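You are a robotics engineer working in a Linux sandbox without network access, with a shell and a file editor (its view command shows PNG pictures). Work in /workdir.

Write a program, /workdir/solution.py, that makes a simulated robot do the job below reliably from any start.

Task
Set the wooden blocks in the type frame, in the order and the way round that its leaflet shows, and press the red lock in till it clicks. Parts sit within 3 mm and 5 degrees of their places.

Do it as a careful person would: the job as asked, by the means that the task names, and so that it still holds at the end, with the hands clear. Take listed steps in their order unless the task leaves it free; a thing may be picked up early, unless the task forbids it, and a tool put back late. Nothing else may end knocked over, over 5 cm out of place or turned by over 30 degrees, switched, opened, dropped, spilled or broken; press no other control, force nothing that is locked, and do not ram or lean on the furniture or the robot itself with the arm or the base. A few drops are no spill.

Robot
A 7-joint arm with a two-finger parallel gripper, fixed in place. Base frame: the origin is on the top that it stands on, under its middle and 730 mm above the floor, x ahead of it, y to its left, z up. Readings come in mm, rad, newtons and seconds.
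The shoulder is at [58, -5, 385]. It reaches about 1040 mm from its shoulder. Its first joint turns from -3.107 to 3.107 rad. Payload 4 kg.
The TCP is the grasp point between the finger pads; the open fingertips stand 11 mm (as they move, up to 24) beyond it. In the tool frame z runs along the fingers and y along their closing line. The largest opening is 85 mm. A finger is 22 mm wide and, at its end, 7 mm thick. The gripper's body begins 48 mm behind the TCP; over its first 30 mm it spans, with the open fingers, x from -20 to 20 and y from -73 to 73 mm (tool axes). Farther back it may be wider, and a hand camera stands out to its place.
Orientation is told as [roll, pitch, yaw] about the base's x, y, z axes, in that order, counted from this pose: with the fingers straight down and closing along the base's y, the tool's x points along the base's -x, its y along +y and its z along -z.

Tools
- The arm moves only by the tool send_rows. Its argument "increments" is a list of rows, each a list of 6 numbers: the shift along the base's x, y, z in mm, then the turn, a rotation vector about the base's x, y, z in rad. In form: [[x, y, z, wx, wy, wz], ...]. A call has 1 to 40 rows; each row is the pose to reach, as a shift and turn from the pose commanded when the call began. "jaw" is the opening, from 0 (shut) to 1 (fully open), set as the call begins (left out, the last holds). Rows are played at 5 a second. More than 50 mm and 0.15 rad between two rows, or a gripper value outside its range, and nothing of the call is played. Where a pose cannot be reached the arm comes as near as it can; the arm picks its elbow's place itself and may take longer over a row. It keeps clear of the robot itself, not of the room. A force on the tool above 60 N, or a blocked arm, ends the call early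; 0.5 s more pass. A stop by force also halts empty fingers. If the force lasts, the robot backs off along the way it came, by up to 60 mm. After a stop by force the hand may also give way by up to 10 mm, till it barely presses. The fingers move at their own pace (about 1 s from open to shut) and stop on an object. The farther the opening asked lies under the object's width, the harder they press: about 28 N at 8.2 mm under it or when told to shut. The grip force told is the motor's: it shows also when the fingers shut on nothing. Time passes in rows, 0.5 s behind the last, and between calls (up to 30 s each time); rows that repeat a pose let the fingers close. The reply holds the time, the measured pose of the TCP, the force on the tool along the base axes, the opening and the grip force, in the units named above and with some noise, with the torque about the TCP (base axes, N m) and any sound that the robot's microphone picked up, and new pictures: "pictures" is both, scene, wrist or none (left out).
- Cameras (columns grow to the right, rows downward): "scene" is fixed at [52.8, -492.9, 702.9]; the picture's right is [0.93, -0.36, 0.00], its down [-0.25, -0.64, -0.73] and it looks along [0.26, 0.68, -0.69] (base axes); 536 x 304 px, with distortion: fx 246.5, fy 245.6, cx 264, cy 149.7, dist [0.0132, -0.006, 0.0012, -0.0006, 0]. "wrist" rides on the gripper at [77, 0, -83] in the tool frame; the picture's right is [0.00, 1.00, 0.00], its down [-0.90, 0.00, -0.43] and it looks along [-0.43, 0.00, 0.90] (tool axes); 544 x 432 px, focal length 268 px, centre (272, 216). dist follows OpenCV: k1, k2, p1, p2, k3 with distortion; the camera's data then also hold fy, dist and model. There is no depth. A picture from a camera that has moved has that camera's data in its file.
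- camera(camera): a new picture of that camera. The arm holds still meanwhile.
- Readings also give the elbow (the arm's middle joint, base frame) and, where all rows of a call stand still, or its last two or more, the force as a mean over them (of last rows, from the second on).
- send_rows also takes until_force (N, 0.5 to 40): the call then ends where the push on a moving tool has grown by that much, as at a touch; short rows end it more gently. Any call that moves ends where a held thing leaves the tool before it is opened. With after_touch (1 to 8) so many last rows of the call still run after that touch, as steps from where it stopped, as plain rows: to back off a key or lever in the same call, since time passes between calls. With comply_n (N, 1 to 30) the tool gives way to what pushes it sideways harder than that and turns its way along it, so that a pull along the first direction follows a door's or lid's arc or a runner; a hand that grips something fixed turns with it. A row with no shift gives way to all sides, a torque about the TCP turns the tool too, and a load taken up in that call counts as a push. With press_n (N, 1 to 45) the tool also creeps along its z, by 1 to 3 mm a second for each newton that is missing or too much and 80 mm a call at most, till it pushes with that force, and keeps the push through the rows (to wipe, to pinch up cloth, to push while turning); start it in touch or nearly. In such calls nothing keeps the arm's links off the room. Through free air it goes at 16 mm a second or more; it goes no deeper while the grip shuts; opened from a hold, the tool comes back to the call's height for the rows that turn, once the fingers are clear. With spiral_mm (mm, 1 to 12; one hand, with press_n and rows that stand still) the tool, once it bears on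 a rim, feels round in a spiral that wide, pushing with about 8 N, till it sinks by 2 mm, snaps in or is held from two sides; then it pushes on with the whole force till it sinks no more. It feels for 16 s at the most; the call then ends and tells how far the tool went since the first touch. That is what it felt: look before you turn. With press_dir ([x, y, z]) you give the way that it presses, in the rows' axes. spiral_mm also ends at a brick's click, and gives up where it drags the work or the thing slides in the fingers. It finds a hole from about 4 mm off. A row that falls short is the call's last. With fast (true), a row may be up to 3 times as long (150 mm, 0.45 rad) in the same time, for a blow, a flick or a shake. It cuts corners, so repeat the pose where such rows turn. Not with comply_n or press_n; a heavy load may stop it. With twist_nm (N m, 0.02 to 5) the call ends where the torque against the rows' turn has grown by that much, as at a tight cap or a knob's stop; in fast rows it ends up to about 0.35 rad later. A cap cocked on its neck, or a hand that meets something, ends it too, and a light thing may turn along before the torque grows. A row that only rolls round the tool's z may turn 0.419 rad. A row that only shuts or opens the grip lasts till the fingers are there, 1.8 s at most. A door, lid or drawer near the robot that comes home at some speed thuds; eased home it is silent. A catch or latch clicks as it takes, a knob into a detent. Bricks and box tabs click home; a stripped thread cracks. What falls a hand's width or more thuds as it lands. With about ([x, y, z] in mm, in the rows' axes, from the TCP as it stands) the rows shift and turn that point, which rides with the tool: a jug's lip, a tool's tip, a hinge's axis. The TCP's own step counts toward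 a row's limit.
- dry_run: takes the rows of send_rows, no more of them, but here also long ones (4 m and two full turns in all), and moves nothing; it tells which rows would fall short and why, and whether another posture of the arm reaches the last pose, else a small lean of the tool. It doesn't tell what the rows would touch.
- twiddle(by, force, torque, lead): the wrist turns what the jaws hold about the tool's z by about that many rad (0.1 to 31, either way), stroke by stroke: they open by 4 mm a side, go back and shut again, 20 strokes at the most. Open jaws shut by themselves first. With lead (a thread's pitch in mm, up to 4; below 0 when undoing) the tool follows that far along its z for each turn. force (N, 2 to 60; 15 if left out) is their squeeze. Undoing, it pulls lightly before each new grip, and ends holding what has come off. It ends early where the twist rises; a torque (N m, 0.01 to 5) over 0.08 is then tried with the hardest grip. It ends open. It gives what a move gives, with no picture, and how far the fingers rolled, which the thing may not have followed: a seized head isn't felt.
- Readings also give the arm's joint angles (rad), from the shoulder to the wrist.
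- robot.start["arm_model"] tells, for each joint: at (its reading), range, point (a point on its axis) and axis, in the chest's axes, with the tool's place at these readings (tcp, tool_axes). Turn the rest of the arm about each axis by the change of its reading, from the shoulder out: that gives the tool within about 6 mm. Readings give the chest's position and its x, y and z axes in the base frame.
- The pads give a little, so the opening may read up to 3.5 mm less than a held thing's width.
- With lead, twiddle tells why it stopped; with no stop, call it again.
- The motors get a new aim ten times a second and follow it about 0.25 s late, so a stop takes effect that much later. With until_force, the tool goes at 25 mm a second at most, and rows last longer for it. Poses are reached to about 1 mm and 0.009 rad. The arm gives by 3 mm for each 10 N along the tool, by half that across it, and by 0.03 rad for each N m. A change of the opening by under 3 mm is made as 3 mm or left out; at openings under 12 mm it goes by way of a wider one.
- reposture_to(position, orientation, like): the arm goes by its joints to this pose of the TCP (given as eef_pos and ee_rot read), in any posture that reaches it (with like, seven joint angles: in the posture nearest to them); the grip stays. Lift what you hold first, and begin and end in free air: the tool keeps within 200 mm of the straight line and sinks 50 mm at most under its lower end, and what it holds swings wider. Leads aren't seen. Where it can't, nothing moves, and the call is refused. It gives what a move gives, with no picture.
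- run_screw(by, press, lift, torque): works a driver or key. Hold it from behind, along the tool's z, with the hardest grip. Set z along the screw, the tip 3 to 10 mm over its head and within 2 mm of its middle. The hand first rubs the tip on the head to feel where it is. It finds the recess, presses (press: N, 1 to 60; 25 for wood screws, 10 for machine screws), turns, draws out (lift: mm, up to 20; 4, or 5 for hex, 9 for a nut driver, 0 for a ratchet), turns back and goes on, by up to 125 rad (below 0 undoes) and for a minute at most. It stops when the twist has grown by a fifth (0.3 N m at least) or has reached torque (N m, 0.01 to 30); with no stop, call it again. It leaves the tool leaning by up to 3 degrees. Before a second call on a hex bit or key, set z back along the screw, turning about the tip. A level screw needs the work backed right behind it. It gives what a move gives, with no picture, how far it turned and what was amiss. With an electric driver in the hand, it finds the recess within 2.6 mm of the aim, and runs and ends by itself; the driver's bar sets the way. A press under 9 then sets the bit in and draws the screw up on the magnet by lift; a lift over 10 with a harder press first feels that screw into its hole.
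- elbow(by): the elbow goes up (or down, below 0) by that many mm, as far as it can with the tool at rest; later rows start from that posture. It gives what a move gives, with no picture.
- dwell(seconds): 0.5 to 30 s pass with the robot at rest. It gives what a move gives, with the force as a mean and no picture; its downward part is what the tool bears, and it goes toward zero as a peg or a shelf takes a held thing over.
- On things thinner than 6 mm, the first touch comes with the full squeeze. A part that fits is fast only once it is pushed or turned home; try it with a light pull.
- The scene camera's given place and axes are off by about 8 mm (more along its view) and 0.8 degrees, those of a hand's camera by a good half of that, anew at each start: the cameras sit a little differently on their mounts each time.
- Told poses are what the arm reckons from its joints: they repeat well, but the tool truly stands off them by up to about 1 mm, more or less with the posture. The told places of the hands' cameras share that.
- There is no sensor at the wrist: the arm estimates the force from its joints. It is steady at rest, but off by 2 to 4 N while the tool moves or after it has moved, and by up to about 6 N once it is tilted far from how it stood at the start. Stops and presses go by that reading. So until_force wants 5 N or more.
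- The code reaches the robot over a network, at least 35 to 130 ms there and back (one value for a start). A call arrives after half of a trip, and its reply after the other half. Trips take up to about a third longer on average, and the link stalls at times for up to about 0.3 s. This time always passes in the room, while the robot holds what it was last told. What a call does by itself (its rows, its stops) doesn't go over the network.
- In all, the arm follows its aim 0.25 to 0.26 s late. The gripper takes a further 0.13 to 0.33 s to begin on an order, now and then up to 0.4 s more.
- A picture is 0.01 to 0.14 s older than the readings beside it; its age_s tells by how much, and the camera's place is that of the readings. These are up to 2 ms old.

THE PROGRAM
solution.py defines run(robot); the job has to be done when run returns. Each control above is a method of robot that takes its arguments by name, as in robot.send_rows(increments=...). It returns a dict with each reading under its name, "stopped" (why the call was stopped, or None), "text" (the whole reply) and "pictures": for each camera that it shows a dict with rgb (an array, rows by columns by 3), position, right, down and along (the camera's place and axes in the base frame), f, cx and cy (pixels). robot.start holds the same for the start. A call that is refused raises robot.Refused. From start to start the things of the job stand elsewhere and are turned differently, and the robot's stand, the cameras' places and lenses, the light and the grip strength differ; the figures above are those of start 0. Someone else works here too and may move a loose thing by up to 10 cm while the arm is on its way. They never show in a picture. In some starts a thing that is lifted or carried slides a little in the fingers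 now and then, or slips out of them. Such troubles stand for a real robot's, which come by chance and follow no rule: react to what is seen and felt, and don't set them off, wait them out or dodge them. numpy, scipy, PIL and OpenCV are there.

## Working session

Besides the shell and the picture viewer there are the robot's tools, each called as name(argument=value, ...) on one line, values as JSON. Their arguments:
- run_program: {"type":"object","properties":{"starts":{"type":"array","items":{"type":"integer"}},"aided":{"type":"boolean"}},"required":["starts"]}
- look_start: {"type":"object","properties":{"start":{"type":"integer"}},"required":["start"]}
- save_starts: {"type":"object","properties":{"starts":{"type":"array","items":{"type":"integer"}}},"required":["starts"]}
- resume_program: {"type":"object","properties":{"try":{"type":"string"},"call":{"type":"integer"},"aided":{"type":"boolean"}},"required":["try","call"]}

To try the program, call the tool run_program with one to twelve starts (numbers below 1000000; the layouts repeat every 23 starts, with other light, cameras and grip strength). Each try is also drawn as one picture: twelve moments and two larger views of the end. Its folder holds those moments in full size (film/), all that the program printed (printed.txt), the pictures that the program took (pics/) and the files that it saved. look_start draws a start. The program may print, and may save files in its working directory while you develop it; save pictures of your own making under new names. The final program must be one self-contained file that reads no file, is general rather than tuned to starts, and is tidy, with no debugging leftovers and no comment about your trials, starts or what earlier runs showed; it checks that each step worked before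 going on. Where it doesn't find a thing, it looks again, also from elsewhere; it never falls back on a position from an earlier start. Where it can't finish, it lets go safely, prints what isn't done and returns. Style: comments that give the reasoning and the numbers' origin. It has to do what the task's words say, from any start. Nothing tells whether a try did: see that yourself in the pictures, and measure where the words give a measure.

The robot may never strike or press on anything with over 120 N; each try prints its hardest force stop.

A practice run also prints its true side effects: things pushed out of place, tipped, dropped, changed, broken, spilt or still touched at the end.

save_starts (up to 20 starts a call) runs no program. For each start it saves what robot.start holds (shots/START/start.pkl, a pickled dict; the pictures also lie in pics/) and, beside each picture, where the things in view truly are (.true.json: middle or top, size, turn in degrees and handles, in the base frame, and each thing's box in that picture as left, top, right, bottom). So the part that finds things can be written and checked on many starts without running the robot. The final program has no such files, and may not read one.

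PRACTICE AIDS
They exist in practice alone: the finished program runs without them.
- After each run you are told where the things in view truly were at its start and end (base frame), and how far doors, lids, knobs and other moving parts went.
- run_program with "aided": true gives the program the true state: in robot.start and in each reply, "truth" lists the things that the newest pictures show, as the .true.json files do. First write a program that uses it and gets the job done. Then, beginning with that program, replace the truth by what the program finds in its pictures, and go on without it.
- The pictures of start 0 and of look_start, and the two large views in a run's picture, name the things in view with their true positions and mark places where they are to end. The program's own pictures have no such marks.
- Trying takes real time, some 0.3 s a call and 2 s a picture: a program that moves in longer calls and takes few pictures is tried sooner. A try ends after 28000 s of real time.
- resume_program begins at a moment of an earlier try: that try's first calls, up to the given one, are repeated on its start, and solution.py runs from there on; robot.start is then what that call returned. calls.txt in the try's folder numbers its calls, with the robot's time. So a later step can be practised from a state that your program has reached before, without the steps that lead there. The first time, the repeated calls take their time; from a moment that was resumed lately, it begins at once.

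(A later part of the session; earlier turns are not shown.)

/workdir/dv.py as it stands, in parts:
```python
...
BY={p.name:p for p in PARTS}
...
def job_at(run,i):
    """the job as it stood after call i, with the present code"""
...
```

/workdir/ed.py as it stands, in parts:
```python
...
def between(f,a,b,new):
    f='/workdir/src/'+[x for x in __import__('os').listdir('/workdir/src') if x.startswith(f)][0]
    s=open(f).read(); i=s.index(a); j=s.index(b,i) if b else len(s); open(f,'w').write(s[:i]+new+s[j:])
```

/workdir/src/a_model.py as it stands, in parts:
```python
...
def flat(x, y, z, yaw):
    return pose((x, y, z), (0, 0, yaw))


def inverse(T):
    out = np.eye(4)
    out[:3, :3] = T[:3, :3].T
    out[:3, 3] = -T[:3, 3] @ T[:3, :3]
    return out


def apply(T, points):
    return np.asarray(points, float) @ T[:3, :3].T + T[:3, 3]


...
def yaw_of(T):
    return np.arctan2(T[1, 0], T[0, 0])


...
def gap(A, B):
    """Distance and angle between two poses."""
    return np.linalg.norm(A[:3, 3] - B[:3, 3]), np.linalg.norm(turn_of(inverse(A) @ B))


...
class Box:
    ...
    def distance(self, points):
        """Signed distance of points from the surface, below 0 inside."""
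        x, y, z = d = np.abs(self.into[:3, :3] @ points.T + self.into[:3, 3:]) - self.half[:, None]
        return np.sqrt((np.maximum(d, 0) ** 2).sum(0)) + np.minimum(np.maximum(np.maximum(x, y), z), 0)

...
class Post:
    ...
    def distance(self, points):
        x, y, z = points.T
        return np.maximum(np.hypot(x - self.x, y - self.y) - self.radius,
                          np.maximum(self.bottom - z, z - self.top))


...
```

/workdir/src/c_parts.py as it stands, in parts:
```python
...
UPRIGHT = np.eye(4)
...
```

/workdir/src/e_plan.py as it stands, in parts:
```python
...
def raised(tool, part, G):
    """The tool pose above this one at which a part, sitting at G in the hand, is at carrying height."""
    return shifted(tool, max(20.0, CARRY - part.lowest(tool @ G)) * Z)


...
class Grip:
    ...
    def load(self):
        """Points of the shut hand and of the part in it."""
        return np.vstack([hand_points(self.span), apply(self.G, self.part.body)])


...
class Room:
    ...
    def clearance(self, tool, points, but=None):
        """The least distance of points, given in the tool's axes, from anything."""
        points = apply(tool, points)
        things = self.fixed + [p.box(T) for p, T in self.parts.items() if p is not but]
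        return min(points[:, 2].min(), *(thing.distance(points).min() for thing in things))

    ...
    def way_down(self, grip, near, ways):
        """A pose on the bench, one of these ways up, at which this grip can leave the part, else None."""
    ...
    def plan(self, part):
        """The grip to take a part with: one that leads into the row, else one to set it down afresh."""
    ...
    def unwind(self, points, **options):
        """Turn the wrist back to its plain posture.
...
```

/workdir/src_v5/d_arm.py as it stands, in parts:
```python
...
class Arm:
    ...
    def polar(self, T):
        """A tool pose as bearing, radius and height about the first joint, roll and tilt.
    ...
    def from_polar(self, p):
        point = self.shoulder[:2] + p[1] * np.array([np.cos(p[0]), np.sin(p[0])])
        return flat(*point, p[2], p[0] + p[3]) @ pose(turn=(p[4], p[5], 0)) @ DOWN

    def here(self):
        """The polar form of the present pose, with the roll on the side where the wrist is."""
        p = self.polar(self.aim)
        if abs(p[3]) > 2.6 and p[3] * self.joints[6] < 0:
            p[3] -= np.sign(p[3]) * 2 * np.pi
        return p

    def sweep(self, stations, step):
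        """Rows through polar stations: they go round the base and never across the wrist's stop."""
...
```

```bash
cd /workdir && cat src/d_arm.py src/f_job.py
```

```text
# ---------------------------------------------------------------- the arm

DOWN = np.diag([1.0, -1.0, -1.0, 1.0])          # fingers down, camera toward +x
TOLD_ZERO = np.diag([-1.0, 1.0, -1.0])          # the tool's axes at roll, pitch and yaw 0


class Stuck(Exception):
    """The job can't go on."""


class Arm:
    """Moves the tool and keeps the readings."""

    def __init__(self, robot):
        self.robot = robot
        self.read(robot.start)
        self.aim = self.tool.copy()             # the commanded pose, from which rows count
        self.mount = np.eye(4)                  # from the camera's told pose to its true one
        self.bumps = 0                          # journeys that were cut short
        # The camera's told place and the tool's differ by a steady shift of a millimetre or so.
        self.offset = robot.start["pictures"]["wrist"]["position"] - apply(self.tool, CAMERA)
        model = robot.start["arm_model"]
        joints = np.array(model["point"]) + robot.start["chest position"]
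        self.shoulder = np.append(joints[0, :2], joints[1, 2])
        self.upper, self.fore = np.linalg.norm(np.diff(joints[[1, 3, 5]], axis=0), axis=1)
        self.hand = np.linalg.norm(np.subtract(model["tcp"], model["point"][5]))
        self.bend_limit, self.wrist_limit = model["range"][3][1], model["range"][5][1]

    def read(self, reply):
        self.reply = reply
        self.tool = pose(reply["eef_pos"])
        self.tool[:3, :3] = Rotation.from_euler("xyz", reply["ee_rot"]).as_matrix() @ TOLD_ZERO
        self.opening, self.joints = reply["width"], reply["joint angles"]

    def look(self):
        """A new picture of the hand camera."""
        return self.view(self.robot.camera(camera="wrist"))

    def view(self, reply):
        picture = dict(reply["pictures"]["wrist"])
        picture["position"] = picture["position"] - self.offset
        return View(picture, self.mount, self.tool, self.opening)

    def follow(self, poses, **options):
        """Play the poses as rows.  True if the last was reached with nothing in the way."""
        for first in range(0, len(poses), 40):
            part = poses[first:first + 40]
            rows = [[*(T[:3, 3] - self.aim[:3, 3]), *turn_of(T @ inverse(self.aim))] for T in part]
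            self.read(self.robot.send_rows(increments=np.array(rows).tolist(), **options))
            if self.reply["stopped"] or "out of reach" in self.reply["text"]:
                self.aim = self.tool.copy()
                return False
            # Readings scatter by half a millimetre round the commanded pose; leaning a
            # little toward them removes what a stop has left wrong in the belief.
            self.aim = blend(part[-1], self.tool, 0.25)
        return True

    def journey(self, poses, **options):
        """Follow a way through free air, in stretches of 12 rows with an eye on the elbow.

        The arm swings its elbow sideways as the hand rolls, by some 70 mm a stretch.  Left
        alone, that adds up till it meets the wall, so it is put back on top from 90 mm on.
        """
        for stretch in np.array_split(poses, (len(poses) + 11) // 12):
            wrist = self.tool[:3, 3] - self.hand * self.tool[:3, 2]
            across = unit(np.cross(Z, wrist - self.shoulder))
            if abs((self.reply["elbow"] - self.shoulder) @ across) > 90:
                self.read(self.robot.elbow(by=200))
            if not self.follow(stretch, **options):
                self.bumps += "left the tool" not in self.reply["text"]
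                if self.bumps > 3:
                    raise Stuck("something that isn't seen is in the arm's way")
                return False
        return True

    def straight(self, goal, step=30.0, **options):
        """Go there along a line, by step mm a row (five rows a second)."""
        distance, angle = gap(self.aim, goal)
        n = int(max(distance / step, angle / 0.1)) + 1
        return self.follow([blend(self.aim, goal, (i + 1) / n) for i in range(n)], **options)

    def feel(self, goal, step, force):
        """Go there in short steps, but stop at a touch of that force.  True if nothing was met."""
        self.aim = blend(self.aim, self.tool, 0.5)
        return self.straight(goal, step, until_force=force)

    def spiral(self, radius, force):
        """Bear down and feel round for a hole."""
        self.follow([self.aim] * 5, press_n=force, press_dir=[0, 0, -1], spiral_mm=radius)
        self.aim = self.tool.copy()

    def grip(self, opening):
        """Open or shut the fingers; the single row lasts till they are there."""
        self.follow([self.aim], jaw=float(np.clip(opening / 85, 0, 1)))

    def polar(self, T):
        """A tool pose as bearing, radius and height about the first joint, roll and tilt.

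        The roll is the camera's heading counted from outward, close to the last joint's angle.
        """
        x, y = T[:2, 3] - self.shoulder[:2]
        upright = T @ DOWN
        tilt = unit(np.cross(Z, upright[:3, 2])) * tilt_of(upright)
        heading = yaw_of(pose(turn=-tilt) @ upright)
        bearing = np.arctan2(y, x)
        return np.array([bearing, np.hypot(x, y), T[2, 3], wrap(heading - bearing),
                         *apply(pose(turn=-heading * Z), tilt)[:2]])

    def from_polar(self, p):
        point = self.shoulder[:2] + p[1] * np.array([np.cos(p[0]), np.sin(p[0])])
        return flat(*point, p[2], p[0] + p[3]) @ pose(turn=(p[4], p[5], 0)) @ DOWN

    def here(self):
        """The polar form of the present pose, with the roll on the side where the wrist is."""
        p = self.polar(self.aim)
        if abs(p[3]) > 2.6 and p[3] * self.joints[6] < 0:
            p[3] -= np.sign(p[3]) * 2 * np.pi
        return p

    def sweep(self, stations, step):
        """Rows through polar stations: they go round the base and never across the wrist's stop."""
        poses = []
        for a, b in zip(stations, stations[1:]):
            d = b - a
            length = np.linalg.norm((d[0] * max(a[1], b[1]), d[1], d[2]))
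            n = int(max(length / step, np.linalg.norm((d[0] + d[3], d[4], d[5])) / 0.13)) + 1
            poses += [self.from_polar(a + d * (i + 1) / n) for i in range(n)]
        return poses

    def wound(self, goal):
        """Whether the wrist has turned over, so that its last joint would run out on the way there.

        It can do so where the hand passes through the line of the forearm.
        """
        off = self.joints[6] - self.here()[3]
        return abs(off) > 1.3 and abs(self.polar(goal)[3] + off) > 2.7

    def reposture(self):
        """Keep the tool's pose, but go by joints to the plain posture, with the arm in one plane."""
        bearing, _, _, roll, _, _ = self.here()
        try:
            self.read(self.robot.reposture_to(position=self.reply["eef_pos"],
                                              orientation=self.reply["ee_rot"],
                                              like=[bearing, 0.5, 0, 2.4, 0, 0.25, roll]))
        except self.robot.Refused:
            return False
        self.aim = self.tool.copy()
        return True

    def slack(self, T):
        """How far the joints stay from their stops at this tool pose, in rad."""
        way = T[:3, 3] - self.hand * T[:3, 2] - self.shoulder
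        d = np.linalg.norm(way)
        bend = np.arccos(np.clip((d * d - self.upper ** 2 - self.fore ** 2)
                                 / (2 * self.upper * self.fore), -1, 1))
        sag = np.arctan2(self.upper * np.sin(bend), self.fore + self.upper * np.cos(bend))
        forearm = apply(pose(turn=sag * unit(np.cross(Z, way))), unit(way))
        wrist = np.arccos(np.clip(forearm @ T[:3, 2], -1, 1))
        # Near full stretch (a bend under 0.3) the arm has little say over its tool.
        slack = min(self.bend_limit - bend, bend - 0.3, self.wrist_limit - wrist)
        # The robot's mast stands behind its left shoulder: the farther the arm turns that way,
        # the more the upper arm has to lean forward to keep the elbow off the mast's head.
        lean = np.arccos(way[2] / d) - (bend - sag)
        return min(slack, lean - np.clip(0.5 * np.arctan2(way[1], way[0]) - 0.08, 0, 0.45))

    def reaches(self, T, spare=0.0):
        """Whether the arm can hold this tool pose with so many rad to spare."""
        # Beyond a roll of 2.5 the arm swings its elbow far out to spare the last joint.
        return self.slack(T) > 0.03 + spare and abs(self.polar(T)[3]) < 2.5 - spare


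def blend(A, B, share):
    """The pose that share of the way from A to B."""
    T = pose(turn=share * turn_of(B @ inverse(A))) @ A
    T[:3, 3] = A[:3, 3] + share * (B[:3, 3] - A[:3, 3])
    return T



# ---------------------------------------------------------------- looking

HIGH, LOW = 290.0, 170.0        # heights to look from; at the first the fingers clear the leaflet
# The stretch of bench on which the parts can lie, in the frame's axes.
CELLS = np.array([(x, y, BODY) for x in range(-380, 381, 40) for y in range(-220, 261, 40)], float)


class Scout:
    """Takes the hand camera about and keeps the room's record of where things are."""

    def __init__(self, robot, arm, room):
        self.robot, self.arm, self.room, self.parts = robot, arm, room, room.parts
        self.first_view, self.first_tool = arm.view(robot.start), arm.tool

    def look(self):
        view = self.arm.look()
        view.screens = self.room.screens
        return view

    def rolls(self, *rolls):
        """These rolls of the hand or their opposites, whichever begin on the side where it is."""
        return np.copysign(1, self.arm.here()[3]) * np.array(rolls)

    def look_at(self, frame, points, weights, rolls, heights, across=(-200, -100, 0, 100, 200)):
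        """Take a picture from where the most of these points show, near ones counting most."""
        arm, rated = self.arm, []
        sight = copy.copy(self.first_view)
        sight.screens = self.room.screens
        for x, y, z, roll in itertools.product(range(-320, 321, 80), across, heights, rolls):
            tool = arm.from_polar([*arm.polar(frame @ pose((x, y, z)))[:3], roll, 0, 0])
            if arm.reaches(tool) and self.room.clearance(tool, hand_points(85)) > 15:
                sight.pose = tool @ inverse(self.first_tool) @ self.first_view.pose
                # A point counts in full up to 1.3 times the camera's height away.
                near = 1.3 * sight.eye[2] / np.linalg.norm(points - sight.eye, axis=1)
                worth = weights * np.minimum(1, near ** 3) * sight.shows(points)
                rated.append((worth.sum() / np.sqrt(z), tool))
        for _, tool in sorted(rated, key=lambda r: -r[0]):
            if self.room.go(tool, 85):
                return self.look()
        raise Stuck("there is no free place to look from")

    def survey(self):
        """Find the frame, the leaflet and the parts, and calibrate the camera on them."""
        arm = self.arm
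        pictures = [View(self.robot.start["pictures"]["scene"]), self.first_view]
        start = arm.here()
        # Out to where the arm is clear of its mast at the looking height.
        arm.follow(arm.sweep([start, np.r_[start[0], max(start[1], 470), HIGH, start[3:]]], 30))
        for _ in range(3):
            guess = max(map(spot_frame, pictures), key=lambda s: s[0])[1]
            # The guess may be half a turn out, so both sides count alike.
            cells, views = apply(guess, CELLS - 20 * Y), []
            weights = np.exp(-np.sum(((CELLS - 20 * Y) / (400, 220, np.inf)) ** 2, axis=1))
            for roll in self.rolls(1.7, 0, -1.7):
                views.append(self.look_at(guess, cells, weights, [roll], [HIGH], range(-100, 101, 50)))
                weights[views[-1].shows(cells)] *= 0.6
            if self.take_stock(views, guess) and self.refine(views):
                return
            self.parts.clear()
            pictures = views + [View(self.robot.camera(camera="scene")["pictures"]["scene"])]
        raise Stuck("the type frame was not found")

    def refine(self, views):
        """Pin down the camera and the frame with nearer views, two over each end of the frame.

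        Turning the hand tells where the camera sits on it; only moving it far tells its heading.
        """
        frame = self.room.frame
        points = np.array([apply(frame, (x, 0, RIM)) for x in (-150, -75, 0, 75, 150)]
                          + [T[:3, 3] for T in self.parts.values()])
        weights = np.r_[np.full(5, 3.0), np.ones(len(self.parts))]
        along = np.clip(apply(inverse(frame), points)[:, 0] / 150, -1.3, 1.3)
        near = [self.look_at(frame, points, weights * 10 ** (end * along), [roll], [LOW])
                for end, roll in zip((1, -1, -1, 1), self.rolls(1.5, 1.5, -1.5, -1.5))]
        return self.fit_all(views + near)

    def take_stock(self, views, guess):
        """Make out the bench in the first views.  False if the frame isn't where it was guessed."""
        def plausible(point):
            return np.all(np.abs(apply(inverse(guess), point)[:2]) < (385, 280))

        # Till the camera is calibrated the views disagree by some 15 mm.  The blocks serve
        # to begin with, as their edges are far stronger than the frame's.
        self.arm.mount, parts, sound = calibrate(views, seek(views, PARTS, {}, plausible),
                                                 self.arm.mount, 16)
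        if not sound:
            return False
        frame, support = fit_pose(views, FrameShape, snap(views, FrameShape, guess, 30, 30),
                                  on_bench(3, 0.02), reaches=(2, 1.5))
        right, left = (brass_at(views, apply(frame, (x, 0, PIN_TOP - 2))) for x in (PIN_X, -PIN_X))
        note('stock', len(parts), support, right, left)
        # The pin tells the frame's two ends apart, so it has to show at one of them alone.
        if support < KEEP or abs(right - left) < 0.15:
            return False
        frame = frame @ pose(turn=np.pi * (left > right) * Z)
        self.room.furnish(frame, find_leaflet(views, frame))
        # What was taken for a part may have been one of the leaflet's drawings.
        for view in views:
            view.screens = self.room.screens
        for part, T in parts.items():
            scores = [m[0] for m in (rematch(v, part, T, 4, parts) for v in views) if m]
            if scores and np.mean(scores) > MATCHED:
                self.parts[part] = T
        self.parts.update(seek(views, self.missing(), self.parts, self.plausible))
        return self.fit_all(views)

    def fit_all(self, views):
        """Fit camera, frame and parts together.  True if the edges bear it out."""
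        self.arm.mount, poses, sound = calibrate(views, {**self.parts, FrameShape: self.room.frame},
                                                 self.arm.mount, 8)
        self.room.furnish(poses.pop(FrameShape), self.room.leaflet)
        self.parts.update(poses)
        note('fit_all', self.room.frame[:2, 3], np.degrees(yaw_of(self.room.frame)), [p.name for p in self.missing()])
< truncated lines 294-391 >
        rated = [(rematch(view, p, T @ pose(turn=k * np.pi * Z), 8, self.parts), p) for p in PARTS
                 for k in range(2 - p.either_way) if not self.room.in_row(p)]
        rated = sorted((r for r in rated if r[0] and r[0][0] > MATCHED), key=lambda r: -r[0][0])
        note('recognise', [(p.name, round(m[0], 2)) for m, p in rated[:3]])
        if rated and (rated[0][1] is not part or gap(rated[0][0][1], T)[1] > 1):
            (_, T), part = rated[0]
            note('   MISTAKEN', part.name)
            T = self.fit(view, part, T)[0]
        self.parts[part] = T

    def examine(self, point):
        """Look from three sides at a patch that no known part explains: one may have fallen there."""
        around = point + CUBE * (35, 35, 10)
        views = [self.look_at(self.room.frame, around, 1, [roll], [LOW], range(-240, 241, 60))
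                 for roll in self.rolls(2.0, 0, -2.0)]
        sought = self.missing()
        for view in views:
            self.update(view)
        # What a single picture made of the patch is now put to the test of all three.
        for part in sought:
            if part in self.parts and not self.room.in_row(part) and np.linalg.norm(
                    self.parts[part][:3, 3] - point) < 30:
                del self.parts[part]
        views = [view for view in views if view.shows(around).mean() > 0.6]
        while len(views) > 1 and self.missing():
            # The row is not blanked out, as the part may lie on top of it.
            loose = {p: T for p, T in self.parts.items() if not self.room.in_row(p)}
            (merit, T), part = max(((seek_fallen(views, p, point, loose, self.blockers(p)), p)
                                    for p in self.missing()), key=lambda r: r[0][0])
            note('EXAMINE', point, len(views), part.name, merit, T[:3, 3], T[2, :3], part.lowest(T))
            if merit < 0.35:                    # about KEEP times MATCHED
                return
            self.room.enter(part, T if levelled(part, T) is None else levelled(part, T), self.room.frame)

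    def search(self, part, near):
        """Look over the bench, first round a point, till the part is found or one that may cover it."""
        room, examined = self.room, []
        cells = apply(room.frame, CELLS)
        weights = 1 + 20 * np.exp(-(np.linalg.norm(cells - near, axis=1) / 130) ** 2)
        weights *= np.min([thing.distance(cells) for thing in room.fixed], axis=0) > 0
        for look in range(10):
            view = self.look_at(room.frame, cells, weights, (-2, -1, 0, 1, 2), (LOW, HIGH))
            self.update(view)
            strays = [b[0] for b in blobs(view, without(view, self.parts)) if self.plausible(b[0])]
            # On top of the row a part makes no patch of its own.
            if look == 3:
                strays += [T[:3, 3] for p, T in self.parts.items() if room.in_row(p)]
            for point in sorted(strays, key=lambda p: np.linalg.norm(p - near)):
                if part not in self.parts and sum(np.linalg.norm(point - p) < 30 for p in examined) < 2:
                    examined.append(point)
                    self.examine(point)
            if part in self.parts or room.in_the_way():
                return
            weights[view.shows(cells)] *= 0.05
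        raise Stuck(f"the {part.name} was not found")


# ---------------------------------------------------------------- the job

class Job:
    """Moves the parts, one at a time, and checks each move by the fingers' opening and by sight."""

    def __init__(self, robot):
        self.arm = Arm(robot)
        self.room = Room(self.arm)
        self.scout = Scout(robot, self.arm, self.room)
        self.parts = self.room.parts
        self.last_seen = {}                     # where to begin a search for each part
        self.held = None                        # the grip, while a part is in the hand
        self.doubted = []
        self.locked = False

    def holding(self):
        """Whether the part is still in the fingers; if it isn't, note where it was lost."""
        # The pads give up to 3.5 mm; on nothing the fingers shut by the full 10 asked.
        if self.held and not -5 < self.arm.opening - self.held.span < 2:
            note('LOST', self.held.part.name)
            self.last_seen[self.held.part] = (self.arm.tool @ self.held.G)[:3, 3] * (1, 1, 0)
            self.let_go(8)
        return self.held is not None

    def let_go(self, spare):
        """Open the fingers and lift them off."""
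        arm, grip = self.arm, self.held
        self.held = None
        arm.grip(max(grip.span, arm.opening) + spare)
        arm.straight(raised(arm.aim, grip.part, grip.G))

    def doubt(self, part):
        """The fingers can't get at a part where it is believed to lie: measure it afresh."""
        self.doubted.append(part)
        if self.doubted.count(part) > 4:
            raise Stuck(f"the fingers can't get at the {part.name}")
        self.scout.examine(self.parts.pop(part)[:3, 3])

    def take(self, grip):
        """Pick a part up.  False if it wasn't where it was believed to be, or didn't come."""
        arm, room, part = self.arm, self.room, grip.part
        believed = self.parts[part]
        note('TAKE', part.name, 'axis', grip.axis, 'cost %.1f' % grip.cost, grip.opening, grip.G[:3, 3])
        if not room.go(raised(believed @ inverse(grip.loose), part, grip.G), grip.opening):
            return False
        view = self.scout.look()
        self.scout.update(view)
        if part in self.parts and tilt_of(self.parts[part]) < 0.01 and not room.on_frame(part):
            self.scout.recognise(view, part)
        # If it has been moved by more than the open fingers allow for, the grip is planned anew.
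        if part not in self.parts or np.any(np.greater(gap(self.parts[part], believed), (6, 0.1))):
            return False
        tool = self.parts[part] @ inverse(grip.loose)
        if room.lane(tool, grip, grip.opening) < 0.5:
            return False
        top = raised(tool, part, grip.G)
        arm.straight(blend(top, tool, 0.4))
        # Touches count from 6 to 8 N, as the force reads up to 4 N wrong while the tool moves.
        if not arm.feel(tool, 3, 8):
            arm.straight(top)
            self.doubt(part)
            return False
        self.held = grip
        room.seated.pop(part, None)
        arm.grip(grip.span - 10)                # the full squeeze comes at 8.2 under the width
        # The fingers have centred the part between them.
        grip.G = shifted(grip.G, (apply(inverse(arm.tool), self.parts.pop(part)[:3, 3])
                                  - grip.loose[:3, 3]) * (1, 0, 1))
        if self.holding():
            arm.straight(raised(arm.aim, part, grip.G), step=12)
        return self.holding()

    def carry(self, place):
        """Bring the held part over a pose.  False if it is lost or the way is barred."""
        grip = self.held
        arrived = self.room.travel(raised(place @ inverse(grip.G), grip.part, grip.G), grip.load())
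        return self.holding() and arrived

    def check_grip(self, view):
        """Measure how the held part sits in the fingers.  False if the picture doesn't tell.

        One picture tells height and pitch to a millimetre and two degrees only, less well than
        the bench did at the pick.  So they are changed only if the edges then fit clearly better.
        """
        grip, tool = self.held, self.arm.tool
        best = (tool @ grip.G, -1)
        for slides, spread in (([0], (2, 2, 0.05, 1e-3, 1e-3, 1e-3)),
                               (range(0, 19, 3), (2, 2, 2, 1e-3, 1e-3, 1e-3)),
                               (range(0, 19, 3), (4, 4, 3, 0.2, 0.2, 0.03))):
            if best[1] < 0.7:
                fits = [fit_pose([view], grip.part, shifted(tool @ grip.G, -slide * Z), spread)
                        for slide in slides]
                best = max(best, *fits, key=lambda f: f[1] + 0.15 * (f is best))
        note('in hand %.2f' % best[1], (best[0] - tool @ grip.G)[:3, 3], turn_of(best[0] @ inverse(tool @ grip.G)) * 1e3)
        if best[1] < KEEP:
            return False
        # A part can't climb toward the palm; if it seems to, its distance is misjudged.
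        G, eye = inverse(tool) @ best[0], apply(inverse(tool), view.eye)
        climbed = max(0, grip.G[2, 3] - G[2, 3])
        grip.G = shifted(G, (G[:3, 3] - eye) * climbed / (G[2, 3] - eye[2]))
        return True

    def set_down(self):
        """Leave the held part on the bench, where it is better to take."""
        arm, grip = self.arm, self.held
        place = self.room.way_down(grip, arm.tool @ grip.G, [UPRIGHT, *ON_EDGE, FACE_DOWN])
        if place is None:
            raise Stuck(f"there is no place to set the {grip.part.name} down")
        note('SET DOWN', grip.part.name, place[:3, 3], place[2, :3])
        if self.carry(place):
            self.check_grip(self.scout.look())
            arm.feel(shifted(place @ inverse(grip.G), -3 * Z), 2.5, 6)
            if self.holding():
                self.parts[grip.part] = place
                self.let_go(14)

    def set_in(self, place):
        """Lower the held part into the channel and slide it to its place, if it will go."""
        arm, room, grip = self.arm, self.room, self.held
        part, berth = grip.part, inverse(room.frame) @ place
        entry = ENTRY + room.push(part)
        if not self.carry(room.frame @ shifted(berth, entry * X)):
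            return
        view = self.scout.look()
        if not self.check_grip(view) or room.way_in(grip) is None:
            return
        # The frame is fitted in the same picture as the part, so the errors of arm and camera cancel.
        frame = self.scout.frame_in(view, [part.box(arm.tool @ grip.G)])

        def at(along, across, up):
            """The tool pose that holds the part so far from its berth."""
            return frame @ shifted(berth, (along, across, up)) @ inverse(grip.G)

        def where():
            return (inverse(frame) @ arm.tool @ grip.G - berth)[:3, 3]

        # Whatever stops the part lower than this lies under the rim, so it has entered.
        entered = RIM - FLOOR - 2.5
        above = (PIN_TOP if part is LOCK else RIM) - FLOOR + 3
        arm.feel(at(entry, 0, above), 4, 8)
        if part is LOCK and self.holding() and where()[2] < above + 1.5:
            # The lock nudges the row out of its way, and then seeks the pin with its hole.
            arm.feel(at(0, 0, above), 1.5, 8)
            arm.feel(at(0, 0, 0), 1.5, 6)
            note('down', where())
            if self.holding() and where()[2] > entered:
                arm.spiral(3, 9)
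                note('spiral', where())
        elif part is not LOCK:
            # The channel is 1 mm wider than the blocks, so steps of 0.7 can't miss it.
            for across in (0, 0.7, -0.7, 1.4, -1.4, 2.1, -2.1):
                if self.holding() and entered < where()[2] < above + 1.5:
                    arm.follow([at(entry, across, above)])
                    arm.feel(at(entry, across, -2), 1.5, 6)
                    note('down', across, where())
            if self.holding() and where()[2] < entered:
                arm.feel(at(0, where()[1], where()[2] + 0.7), 1.5, 8)
                note('slid', where())
        if self.holding() and where()[2] < entered:
            room.seat(part)
            self.let_go(8)
            if part is LOCK:
                self.press_lock()
            self.scout.update(self.scout.look())
            if part is BLOCKS[-1]:
                self.scout.proofread()
        elif self.holding():
            arm.straight(raised(arm.aim, part, grip.G), step=12)

    def press_lock(self):
        """Press the lock home with the shut fingertips."""
        arm = self.arm
        arm.grip(0)
        tips = apply(arm.aim, [(x, 0, tip_reach(0)) for x in np.linspace(-FINGER, FINGER, 9)])
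        tip = tips[tips[:, 2] < tips[:, 2].min() + 1].mean(axis=0)
        # 1.5 mm toward the frame's end, so that the fingers can't bear on the last block.
        home = shifted(arm.aim, apply(self.room.frame @ slot(LOCK), (1.5, 0, BODY / 2)) - tip)
        # It clicks at about 17 N, under which the arm gives by 5 mm.
        for force in (30, 40):
            arm.straight(shifted(home, 12 * Z), step=12)
            arm.feel(shifted(home, -14 * Z), 1, force)
            note('pressed', arm.tool[2, 3] - home[2, 3], arm.reply.get('heard'))
            # Till then it stands a good millimetre higher, should the click not be heard.
            self.locked = "snap" in arm.reply["text"] or -3 < arm.tool[2, 3] - home[2, 3] < 0.8
            if self.locked:
                break
        arm.straight(shifted(home, 30 * Z), step=12)
        arm.grip(LENGTH + 14)

    def advance(self):
        """Do the next thing that brings the part that is due nearer to its place."""
        room = self.room
        part = room.in_the_way() or room.due()
        if part not in self.parts:
            return self.scout.search(part, self.last_seen.get(part, room.frame[:3, 3]))
        grip = room.plan(part)
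        # A part that is hemmed in is freed by moving a neighbour.
        for other in room.neighbours(part):
            grip = grip or room.plan(other)
        if grip is None:
            return self.doubt(part)
        if not self.take(grip):
            return
        # Two tries at the row; a part that isn't due or won't go in is left on the bench.
        for _ in range(2):
            place = room.way_in(grip) if self.held and grip.part is room.due() else None
            if place is not None:
                self.set_in(place)
        for _ in range(3):
            if self.holding():
                self.set_down()
        if self.holding():
            raise Stuck(f"there is no free way for the {grip.part.name}")

    def work(self):
        self.scout.survey()
        for _ in range(80):                     # ten attempts a part
            self.last_seen.update({part: T[:3, 3] for part, T in self.parts.items()})
            self.advance()
            if self.locked:
                return
        raise Stuck("too many attempts failed")

    def withdraw(self):
        """Set down what is still held, by feel, and lift the hand clear."""
        arm = self.arm
        if self.holding():
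            arm.feel(shifted(arm.aim, -(self.held.part.lowest(arm.aim @ self.held.G) + 3) * Z), 2.5, 6)
            self.let_go(8)
        if arm.aim[2, 3] < 100:
            self.room.go(shifted(arm.aim, 50 * Z), 85)


def run(robot):
    job = Job(robot)
    try:
        job.work()
    except (Stuck, robot.Refused) as why:
        loose = ", ".join(part.name for part in BLOCKS if not job.room.in_row(part))
        print(f"Not done: {why}.  The lock is not pressed in; blocks not set: {loose or 'none'}.")
    finally:
        job.withdraw()
```

```bash
cd /workdir && cat t37.py; echo ------; cat t38.py; echo ------; cat t39.py; echo -----; cat dv.py; cat shim.py; cat build.sh; ls runs | tail
```

```text
from dv import *
run=sys.argv[1]; j=job_at(run,int(sys.argv[2])); room=j.room; arm=j.arm
part=BY['I']; T=room.parts[part]=flat(-102.7,178.3,10.5,np.radians(41))
t=time.time(); g=room.plan(part); print('plan %.0fs'%(time.time()-t))
tool=T@inverse(g.loose); top=raised(tool,part,g.G); pts=apply(tool,hand_points(g.opening))
print('lane %.1f'%room.lane(tool,g,g.opening),'skew %.2f'%gap(g.G,g.loose)[1],'lean %.2f'%np.arccos(-tool[2,2]),g.G[:3,3],[int(s.distance(pts).min()) for s in room.fixed[:11]],'self %.1f'%part.box(T).distance(pts).min())
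def show(P,pts): print(None if P is None else [(tuple(p[:3,3].astype(int).tolist()),int(room.clearance(p,pts))) for p in P])
t=time.time(); show(room.route(top,hand_points(g.opening)),hand_points(g.opening)); print('%.0fs'%(time.time()-t))
del room.parts[part]; arm.aim=top; arm.joints=np.zeros(7)
place=room.way_down(g,top@g.G,[UPRIGHT]); print(place[:3,3],np.degrees(yaw_of(place)))
t=time.time(); show(room.route(raised(place@inverse(g.G),part,g.G),g.load()),g.load()); print('%.0fs'%(time.time()-t))
------
from dv import *
run='032_start19'; j=job_at(run,91); c=np.radians(52); true=flat(-162+67*np.sin(c),401-67*np.cos(c),0,c)
cs=[c for c in cams(run) if c>75 and c<91 or 11<c<20]; ims=[]
for k in cs[:6]:
    v=j.view(k); ims.append(draw(v,[(Leaflet,j.room.leaflet,(0,0,255)),(Leaflet,true,(0,200,0))]))
sheet(ims,'a',3); print(cs)
------
from dv import *
L=LOG('032_start19'); vs=views_of(L); ims=[]; seen=set()
for v in vs:
    k=round(v.opening/8)
    if k in seen: continue
    seen.add(k); im=(255*(v.rgb[:,:,::-1]/255)**0.6).astype(np.uint8).copy(); im[(v.open-cv2.erode(v.open,np.ones((3,3))))>0]=(0,0,255); ims.append(im[200:]); print(v.opening)
sheet(ims,'a',3)
-----
import pickle,glob,sys,time
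import numpy as np, cv2
np.set_printoptions(precision=2,suppress=True,linewidth=200)
for f in sorted(glob.glob('/workdir/src/*.py')): exec(compile(open(f).read(),f,'exec'),globals())
def LOG(run): return pickle.load(open(f'/workdir/runs/{run}/log.pkl','rb'))
def sheet(ims,name,cols=3,scale=1):
    ims=[cv2.resize(np.ascontiguousarray(i),None,fx=scale,fy=scale,interpolation=cv2.INTER_CUBIC) if scale!=1 else i for i in ims]
    while len(ims)%cols: ims.append(np.zeros_like(ims[0]))
    cv2.imwrite(f'/workdir/tmp/{name}.png',np.vstack([np.hstack(ims[i:i+cols]) for i in range(0,len(ims),cols)]))
class FakeRobot:
    def __init__(s,start): s.start=start
def views_of(L,mount=np.eye(4)):
    arm=Arm(FakeRobot(L[0][2])); out=[]
    for n,k,r in L[1:]:
        if 'eef_pos' in r: arm.read(r)
        if n=='camera' and 'wrist' in r['pictures']:
            p=dict(r['pictures']['wrist']); p['position']=p['position']-arm.offset
            v=View(p,mount,arm.tool,arm.opening); v.tool=arm.tool.copy(); v.truth=r.get('truth'); v.opening=arm.opening; out.append(v)
    return out
NAMES={'drop block':'drop','letter t block':'T','letter n block':'N','letter i block':'I','letter r block':'R','letter p block':'P','leaf block':'leaf','red lock':'lock'}
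BY={p.name:p for p in PARTS}
def truths(L):
    out={}
    for n,k,r in L:
        for t in r.get('truth') or []:
            out.setdefault(NAMES.get(t['name'],t['name']),t)
    return out
def tpose(t): return flat(t['centre'][0],t['centre'][1],BODY/2,np.radians(t['yaw']))
def draw(v,items,scale=1):
    im=cv2.resize(v.rgb[:,:,::-1].astype(np.uint8),None,fx=scale,fy=scale,interpolation=cv2.INTER_CUBIC)
    for shape,T,col in items:
        p=shape.edges(apply(inverse(T),v.eye))[0]
        for u in v.project(apply(T,p)):
            u=(u+0.5)*scale-0.5
            if abs(u).max()<5000: cv2.circle(im,tuple(int(round(a*16)) for a in u),8,col,-1,cv2.LINE_AA,4)
    return im
def note(*a): print(*a)
def pics(run,idx,name='a',cols=3,scale=1):
    L=LOG(run); sheet([L[i][2]['pictures']['wrist']['rgb'][:,:,::-1] for i in idx],name,cols,scale)
def cams(run): return [i for i,(n,k,r) in enumerate(LOG(run)) if n=='camera']
def job_at(run,i):
    """the job as it stood after call i, with the present code"""
    L=LOG(run); S=pickle.load(open(f'/workdir/runs/{run}/states.pkl','rb'))[i]
    job=Job(FakeRobot(L[0][2])); job.arm.read([r for n,k,r in L[:i+1] if n!='camera'][-1]); job.arm.aim=S['aim']; job.arm.mount=S['mount']
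    job.room.furnish(S['frame'],S['leaflet']); job.parts.update({BY[n]:T for n,T in S['parts'].items()})
    job.room.seated={BY[n]:x for n,x in S['seated'].items()} if 'seated' in S else {p:0 for p,T in job.parts.items() if job.room.at_berth(p,T)}
    if S['held']: job.held=Grip(BY[S['held'][0]],S['held'][1],S['held'][1],14,0)
    job.L=L
    def view(k):
        arm=Arm(FakeRobot(L[0][2])); arm.mount=S['mount']; arm.read([r for n,_,r in L[:k+1] if n!='camera'][-1]); v=arm.view(L[k][2]); v.screens=job.room.screens; return v
    job.view=view
    return job


# ---- development shim (not part of the final program)
import pickle as _pk, traceback as _tb
np.set_printoptions(precision=2,suppress=True,linewidth=200)
_out=open('notes.txt','w')
def note(*a): print(*[np.round(x,2) if isinstance(x,(float,tuple)) else x for x in a],file=_out,flush=True)
class _Spy:
    def __init__(s, r): s._r=r; s.start=r.start; s.Refused=r.Refused; s.log=[('start',{},r.start)]
    def __getattr__(s, n):
        f=getattr(s._r,n)
        def g(**k):
            _S[len(s.log)-1]=_snap(); out=f(**k); s.log.append((n,k,out))
            extra=[l for l in out['text'].split('\n') if l.split(':')[0] not in ('clock','eef_pos','ee_rot','force','mean force','wrist_torque','width','grasp_force','joint angles','elbow','chest position','chest axes',"joints allow a turn about the tool's z of",'stops so far')]
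            if n=='send_rows': note('   #%d t=%.0f'%(len(s.log)-1,out['clock']),len(k['increments']),{a:np.round(b,2).tolist() for a,b in k.items() if a!='increments'} or '',out['eef_pos'],'F',out['force'],'w',out['width'],[e[:130] for e in extra] or '')
            else: note('   #%d'%(len(s.log)-1),n,*([] if n in ('camera','dry_run') else ['t=%.0f'%out['clock'],out.get('eef_pos'),out.get('elbow'),[e[:130] for e in extra]]))
            return out
        return g
_S={}; _jobs=[]; _init=Job.__init__
def _i2(s,r): _jobs.append(s); _init(s,r)
Job.__init__=_i2
def _snap():
    j=_jobs[0]; return dict(frame=j.room.frame,leaflet=j.room.leaflet,mount=j.arm.mount,aim=j.arm.aim,parts={p.name:T for p,T in j.parts.items()},seated={p.name:x for p,x in j.room.seated.items()},held=j.held and (j.held.part.name,j.held.G))
_run=run
def run(robot):
    spy=_Spy(robot)
    try: _run(spy)
    except Exception: print(_tb.format_exc())
    finally: _pk.dump(spy.log,open('log.pkl','wb')); _S[len(spy.log)-1]=_snap(); _pk.dump(_S,open('states.pkl','wb'))
DROP=0; TILT=0; SEED=2; LOCKOFF=0; ROW=0
if DROP or TILT:
    _carry=Job.carry; _done=set()
    def _c(s,place):
        g=s.held; rng=np.random.default_rng(int(abs(s.scout.first_tool[:3,3].sum()*10))+PARTS.index(g.part)*7+SEED)
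        u=rng.random()
        if g.part not in _done and s.room.way_in(g) is not None and u<DROP:
            _done.add(g.part)
            if ROW and PARTS.index(g.part)>0: place=s.room.frame@pose((rng.uniform(-110,slot(g.part)[0,3]-20),rng.uniform(-12,12),18.5),rng.uniform(-.5,.5)*Z)@inverse(s.room.frame@slot(g.part))@place
            poses=s.room.route(raised(place@inverse(g.G),g.part,g.G),g.load())
            if poses:
                k=max(0,len(poses)-1-int(rng.integers(0,3))*(not ROW))
                if k and not s.arm.follow(poses[:k]): return s.holding() and False
                P=shifted(poses[k],np.r_[rng.uniform(-12,12,2),0])
                s.arm.follow([P]); s.arm.follow([P],jaw=(g.span+8)/85); note('INJECTED DROP',g.part.name)
                return s.holding() and False
        elif g.part not in _done and s.room.way_in(g) is not None and (u<DROP+TILT or TILT and g.part is LOCK):
            _done.add(g.part)
            for _ in range(60):
                P=shifted(s.arm.aim,np.r_[rng.uniform(-60,60,2),rng.uniform(5,40)])@pose(turn=rng.uniform(0.9,1.5)*Y)
                P=P if rng.random()<0.5 else turned(P,rng.uniform(-1,1)*Z)
                land=(P@g.G)[:3,3]*(1,1,0)+12*Z
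                if not s.arm.reaches(P) or s.room.clearance(P,g.load())<10 or s.room.clearance(pose(land),np.array([[x,y,0.] for x in (-40,0,40) for y in (-40,0,40)]))<5: continue
                poses=s.room.route(P,g.load())
                if poses:
                    if not s.arm.follow(poses): return s.holding() and False
                    s.arm.follow([P],jaw=(g.span+14)/85); note('INJECTED TILT',g.part.name)
                    return s.holding() and False
        return _carry(s,place)
    Job.carry=_c
if LOCKOFF:
    _check=Job.check_grip
    def _k(s,view):
        ok=_check(s,view)
        if s.held.part is LOCK: s.held.G=shifted(s.held.G,np.array([LOCKOFF,0,0.]))
        return ok
    Job.check_grip=_k
STEAL=0
if STEAL:
    _adv=Job.advance; _st=[]
    def _a(s):
        if not _st and s.room.due() is BLOCKS[-1] and int(abs(s.scout.first_tool[:3,3].sum()*10))%1==0:
            _st.append(1); p=BLOCKS[1]; T=s.parts[p]; note('STEAL')
            if s.take(s.room.plan(p)):
                s.set_down(); s.parts[p]=T; s.room.seated[p]=0; s.last_seen[p]=T[:3,3]
        return _adv(s)
    Job.advance=_a
cd /workdir; cat src/*.py shim.py > solution.py; python3 -m py_compile solution.py
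027_start46
027_start48
027_start51
027_start52
027_start54
027_start58
028_start19
030_start19
031_start19
032_start19
```

```bash
cd /workdir && sed -n 108,215p src/f_job.py
```

```text
    def fit_all(self, views):
        """Fit camera, frame and parts together.  True if the edges bear it out."""
        self.arm.mount, poses, sound = calibrate(views, {**self.parts, FrameShape: self.room.frame},
                                                 self.arm.mount, 8)
        self.room.furnish(poses.pop(FrameShape), self.room.leaflet)
        self.parts.update(poses)
        note('fit_all', self.room.frame[:2, 3], np.degrees(yaw_of(self.room.frame)), [p.name for p in self.missing()])
        return sound

    def plausible(self, point):
        """Whether a point lies on this job's stretch of the bench, short of the things beside it."""
        x, y, _ = apply(inverse(self.room.frame), point)
        return -250 < y < 330 and abs(x) < (395 if abs(y) < 140 else 460)

    def missing(self):
        return [part for part in PARTS if part not in self.parts]

    def blockers(self, part):
        """What may hide a part's edges: the frame's rim and the other parts."""
        return FrameShape.boxes(self.room.frame)[:4] + [
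            p.box(T) for p, T in self.parts.items() if p is not part]

    def fit(self, view, part, T):
        """A part's pose by its edges, and the share of them that fit."""
        blockers, fits = self.blockers(part), []
        # The lock is nearly square across, so each of its long sides is tried as the upper one.
        for k in range(4 if part is LOCK and not self.room.at_berth(part, T) else 1):
            U = T @ pose(turn=k * np.pi / 2 * Y)
            if levelled(part, U) is None:
                U, support = fit_pose([view], part, U, (3, 3, 1, 0.03, 0.03, 0.1), blockers)
            # One picture tells height poorly, so a part that seems to lie flat is taken to lie flat.
            if levelled(part, U) is not None:
                U, support = fit_pose([view], part, levelled(part, U), on_bench(3, 0.1), blockers)
            fits.append((U, support * hole_agrees(view, part, U, blockers)))
        T, support = max(fits, key=lambda f: f[1] + 0.1 * (f is fits[0]))
        note('fit', part.name, ['%.2f' % f[1] for f in fits], T[:3, 3], np.degrees(yaw_of(T)), np.degrees(tilt_of(T)), apply(inverse(self.room.frame @ self.room.berth(part)), T[:3, 3]) if self.room.at_berth(part, T) else '')
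        return T, support

    def frame_in(self, view, others=()):
        """The frame's pose as this picture has it; the known one if too little of it shows.

        Arm and camera together may misplace it by 4 mm, but also all else in the same picture.
        """
        frame = self.room.frame
        blockers = [p.box(T) for p, T in self.parts.items()] + list(others)
        best = (frame, KEEP)
        for along, across in itertools.product((0, 2.5, -2.5), (0, 2, -2, 4, -4, 6, -6)):
            T, support = fit_pose([view], FrameShape, frame @ pose((along, across, 0)),
                                  (0.3, 1, 0.01, 1e-4, 1e-4, 0.005), blockers, (3, 2, 1.5), frame)
            # Only the frame's ends tell a shift along it, so that has to be clearly better.
            if support > best[1] + (0.06 if along else 0.01):
                best = (T, support)
        note('frame %.2f' % best[1], (inverse(frame) @ best[0])[:3, 3], turn_of(inverse(frame) @ best[0]) * 1e3)
        return best[0]

    def can_judge(self, view, part):
        """Whether a known part is in sight, and so near that a pixel spans about a millimetre."""
        T = self.parts[part]
        return np.linalg.norm(T[:3, 3] - view.eye) < 300 and in_sight(view, part, T, self.parts)

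    def update(self, view):
        """Bring the record up to date with a picture taken with the hand empty."""
        room = self.room
        frame = self.frame_in(view) if room.seated else room.frame
        for part, T in list(self.parts.items()):
            if not self.can_judge(view, part):
                continue
            # In the row a part has no silhouette of its own, and its edges alone vouch for it.
            score, T = ((1, frame @ room.berth(part)) if room.in_row(part)
                        else rematch(view, part, T, 8, self.parts))
            T, support = self.fit(view, part, T)
            if support < KEEP or score < MATCHED and support < 0.8:
                note('   FORGET', part.name, score, support)
                del self.parts[part]
            else:
                room.enter(part, T, frame)
        for part, T in seek([view], self.missing(), self.parts, self.plausible).items():
            T, support = self.fit(view, part, T)
            # One that seems to lie partly inside something else in truth leans on it.
            if support > BELIEVE and room.clearance(T, part.body * (1, 1, 0.6)) > -2:
                note('   FOUND', part.name)
                room.enter(part, T, frame)
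        for part in [p for p in self.missing() if p in room.seated]:
            place = frame @ room.berth(part)
            if in_sight(view, part, place, self.parts) and view.share(
                    apply(place, (0, 22, BODY / 2)), part.colour) > 0.5:
                T, support = self.fit(view, part, place)
                if support > BELIEVE:
                    note('   FOUND in row', part.name)
                    room.enter(part, T, frame)

    def proofread(self):
        """Look over the whole row once more, as it can't be mended once the lock is in."""
        unseen = BLOCKS
        for _ in range(3):
            if unseen and self.room.due() is LOCK:
                points = np.vstack([apply(self.parts[p], p.corners) for p in unseen])
                view = self.look_at(self.room.frame, points, 1, (-2, -1, 0, 1, 2), [LOW - 40])
                unseen = [p for p in unseen if not self.can_judge(view, p)]
                note('PROOFREAD unseen', [p.name for p in unseen])
                self.update(view)

    def recognise(self, view, part):
        """Make sure from near which part lies where this one is believed, and which way round."""
        T = self.parts.pop(part)
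        rated = [(rematch(view, p, T @ pose(turn=k * np.pi * Z), 8, self.parts), p) for p in PARTS
                 for k in range(2 - p.either_way) if not self.room.in_row(p)]
```

```bash
cd /workdir && export OMP_NUM_THREADS=1 && timeout 500 python3 t37.py 032_start19 90
```

```text
plan 8s
lane 1.7 skew 0.60 lean 0.30 [-12.16  -0.    32.51] [8, 61, 165, 1, 10, 100, 153, 312, 100, 85, 2] self 2.8
[((-261, 190, 163), 17), ((-249, 192, 157), 6), ((-238, 194, 150), 6), ((-226, 196, 144), 11), ((-215, 197, 137), 15), ((-203, 198, 131), 17), ((-192, 199, 124), 20), ((-181, 199, 118), 24), ((-170, 199, 112), 29), ((-159, 198, 105), 29), ((-149, 197, 99), 21), ((-138, 196, 92), 14), ((-128, 194, 86), 9), ((-117, 192, 79), 1)]
0s
[-60.84 257.93  10.5 ] -44.95716492190979
None
0s
```

```bash
cd /workdir && export OMP_NUM_THREADS=1 && cat > t40.py <<'EOF'
from dv import *
run=sys.argv[1]; j=job_at(run,int(sys.argv[2])); room=j.room; arm=j.arm
part=BY['I']; T=room.parts[part]=flat(-102.7,178.3,10.5,np.radians(41))
g=room.plan(part)
tool=T@inverse(g.loose); top=raised(tool,part,g.G)
del room.parts[part]; arm.aim=top; arm.joints=np.zeros(7)
place=room.way_down(g,top@g.G,[UPRIGHT]); goal=raised(place@inverse(g.G),part,g.G); points=g.load()
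start,end=arm.here(),arm.polar(goal); print(start,end)
ends=[(T,room.clearance(T,points)-1) for T in (arm.aim,goal)]; print([e[1] for e in ends])
slack=min(0.01,arm.slack(arm.aim)-0.01)
def ok(T):
    r=min(8.0,*(there+gap(T,e)[0]/25 for e,there in ends)); return arm.slack(T)>slack and room.clearance(T,points)>r
def free(a,b): return all(map(ok,arm.sweep(np.array([a,b]),30)))
low,high=sorted((start[0],end[0])); tp=max(start[2],end[2])
hubs=np.array(list(itertools.product(np.arange(low-0.4,high+0.41,0.2),range(250,651,80),{tp,tp+50,max(tp,310)})))
t=time.time()
outs=[h for h in hubs if free(start,np.r_[h,start[3:]])]; ins=[h for h in hubs if free(np.r_[h,end[3:]],end)]
print(len(hubs),len(outs),len(ins),time.time()-t); print(np.array(outs)); print(np.array(ins))
print([(a,b) for a in outs for b in ins if free(np.r_[a,start[3:]],np.r_[b,end[3:]])][:5])
print([ (round(th.distance(apply(top,points)).min(),1),round(th.distance(apply(top@g.G,part.body)).min(),1)) for th in room.fixed[:11]])
print(room.leaflet[:3,3],np.degrees(yaw_of(room.leaflet)))
EOF
timeout 500 python3 t40.py 032_start19 90
```

```text
[  2.32 261.64  79.97   0.57  -0.     0.3 ] [  1.94 292.49  79.97  -1.15  -0.     0.3 ]
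[np.float64(0.6596523004381183), np.float64(14.810237803481307)]
108 1 25 0.6261029243469238
[[  2.54 250.    79.97]]
[[  1.54 250.   129.97]
 [  1.54 330.   129.97]
 [  1.54 330.    79.97]
 [  1.54 410.   129.97]
 [  1.54 410.    79.97]
 [  1.54 490.   129.97]
 [  1.54 490.   310.  ]
 [  1.54 490.    79.97]
 [  1.54 570.   310.  ]
 [  1.54 650.   310.  ]
 [  1.74 330.   129.97]
 [  1.74 330.    79.97]
 [  1.74 410.   129.97]
 [  1.74 410.    79.97]
 [  1.74 490.   310.  ]
 [  1.74 570.   310.  ]
 [  1.94 330.   129.97]
 [  1.94 330.    79.97]
 [  1.94 410.   129.97]
 [  1.94 490.   310.  ]
 [  2.14 330.   129.97]
 [  2.14 330.    79.97]
 [  2.34 330.   129.97]
 [  2.34 330.    79.97]
 [  2.54 330.   129.97]]
[(array([  2.54, 250.  ,  79.97]), array([  2.14, 330.  , 129.97]))]
[(np.float64(3.0), np.float64(3.0)), (np.float64(61.7), np.float64(67.3)), (np.float64(158.5), np.float64(158.5)), (np.float64(1.7), np.float64(17.0)), (np.float64(5.5), np.float64(17.0)), (np.float64(74.1), np.float64(74.1)), (np.float64(127.6), np.float64(127.6)), (np.float64(311.8), np.float64(311.8)), (np.float64(74.1), np.float64(74.1)), (np.float64(63.7), np.float64(63.7)), (np.float64(21.4), np.float64(75.9))]
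[-90.04 345.83   0.  ] 51.70236017405177
```

```bash
cd /workdir && export OMP_NUM_THREADS=1 && cat > /tmp/e1.py <<'EOF'
import sys; sys.path.insert(0,'/workdir')
from ed import *
between('e','        def free(T):\n','    def unwind(','''        def free(T):
            """8 mm of room is asked, but less near an end of the way that lies in a tight spot."""
            room = min(8.0, *(there + gap(T, end)[0] / 25 for end, there in ends))
            return arm.slack(T) > slack and self.clearance(T, points) > room

        def beside(p):
            """The roomiest station that a short, free shift leads to from this one."""
            near = [p + (along / p[1], out, up, -along / p[1], 0, 0)
                    for along, out, up in itertools.product(range(-60, 61, 20), range(-60, 61, 20), (0, 30))]
            near.sort(key=lambda q: -self.clearance(arm.from_polar(q), points))
            return next((q for q in near if all(map(free, arm.sweep([p, q], 10)))), p)

        def ways():
            """The direct way, those by a hub where the wrist turns, and those that first back out."""
            yield start, end
            yield from ((start, np.r_[hub, start[3:]], np.r_[hub, end[3:]], end) for hub in hubs)
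            a, b = beside(start), beside(end)
            yield from ((start, a, np.r_[hub, a[3:]], np.r_[hub, b[3:]], b, end) for hub in hubs)

        low, high = sorted((start[0], end[0]))
        top = max(start[2], end[2])
        hubs = np.array(list(itertools.product(np.arange(low - 0.4, high + 0.41, 0.2),
                                               range(250, 651, 80), {top, top + 50, max(top, 310)})))
        points_at = np.array([arm.from_polar(np.r_[hub, 0, 0, 0])[:3, 3] for hub in hubs])
        length = sum(np.linalg.norm(points_at - T[:3, 3], axis=1) for T in (arm.aim, goal))
        hubs = hubs[np.argsort(length + 2 * hubs[:, 2])]
        return next((poses for poses in (arm.sweep(way, 30) for way in ways()) if all(map(free, poses))), None)

''')
EOF
cat ed.py; python3 /tmp/e1.py; sed -n '/def route/,/def unwind/p' src/e_plan.py; timeout 500 python3 t37.py 032_start19 90
```

```text
def sub(f,a,b):
    f='/workdir/src/'+[x for x in __import__('os').listdir('/workdir/src') if x.startswith(f)][0]
    s=open(f).read(); assert s.count(a)==1,(f,s.count(a),a); open(f,'w').write(s.replace(a,b))
def between(f,a,b,new):
    f='/workdir/src/'+[x for x in __import__('os').listdir('/workdir/src') if x.startswith(f)][0]
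    s=open(f).read(); i=s.index(a); j=s.index(b,i) if b else len(s); open(f,'w').write(s[:i]+new+s[j:])
    def route(self, goal, points):
        """Rows to the goal that keep these points of the hand clear of things, or None."""
        arm = self.arm
        start, end = arm.here(), arm.polar(goal)
        ends = [(T, self.clearance(T, points) - 1) for T in (arm.aim, goal)]
        slack = min(0.01, arm.slack(arm.aim) - 0.01)

        def free(T):
            """8 mm of room is asked, but less near an end of the way that lies in a tight spot."""
            room = min(8.0, *(there + gap(T, end)[0] / 25 for end, there in ends))
            return arm.slack(T) > slack and self.clearance(T, points) > room

        def beside(p):
            """The roomiest station that a short, free shift leads to from this one."""
            near = [p + (along / p[1], out, up, -along / p[1], 0, 0)
                    for along, out, up in itertools.product(range(-60, 61, 20), range(-60, 61, 20), (0, 30))]
            near.sort(key=lambda q: -self.clearance(arm.from_polar(q), points))
            return next((q for q in near if all(map(free, arm.sweep([p, q], 10)))), p)

        def ways():
            """The direct way, those by a hub where the wrist turns, and those that first back out."""
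            yield start, end
            yield from ((start, np.r_[hub, start[3:]], np.r_[hub, end[3:]], end) for hub in hubs)
            a, b = beside(start), beside(end)
            yield from ((start, a, np.r_[hub, a[3:]], np.r_[hub, b[3:]], b, end) for hub in hubs)

        low, high = sorted((start[0], end[0]))
        top = max(start[2], end[2])
        hubs = np.array(list(itertools.product(np.arange(low - 0.4, high + 0.41, 0.2),
                                               range(250, 651, 80), {top, top + 50, max(top, 310)})))
        points_at = np.array([arm.from_polar(np.r_[hub, 0, 0, 0])[:3, 3] for hub in hubs])
        length = sum(np.linalg.norm(points_at - T[:3, 3], axis=1) for T in (arm.aim, goal))
        hubs = hubs[np.argsort(length + 2 * hubs[:, 2])]
        return next((poses for poses in (arm.sweep(way, 30) for way in ways()) if all(map(free, poses))), None)

    def unwind(self, points, **options):
plan 6s
lane 1.7 skew 0.60 lean 0.30 [-12.16  -0.    32.51] [8, 61, 165, 1, 10, 100, 153, 312, 100, 85, 2] self 2.8
[((-261, 190, 163), 17), ((-249, 192, 157), 6), ((-238, 194, 150), 6), ((-226, 196, 144), 11), ((-215, 197, 137), 15), ((-203, 198, 131), 17), ((-192, 199, 124), 20), ((-181, 199, 118), 24), ((-170, 199, 112), 29), ((-159, 198, 105), 29), ((-149, 197, 99), 21), ((-138, 196, 92), 14), ((-128, 194, 86), 9), ((-117, 192, 79), 1)]
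0s
[-60.84 257.93  10.5 ] -44.95716492190979
None
2s
```

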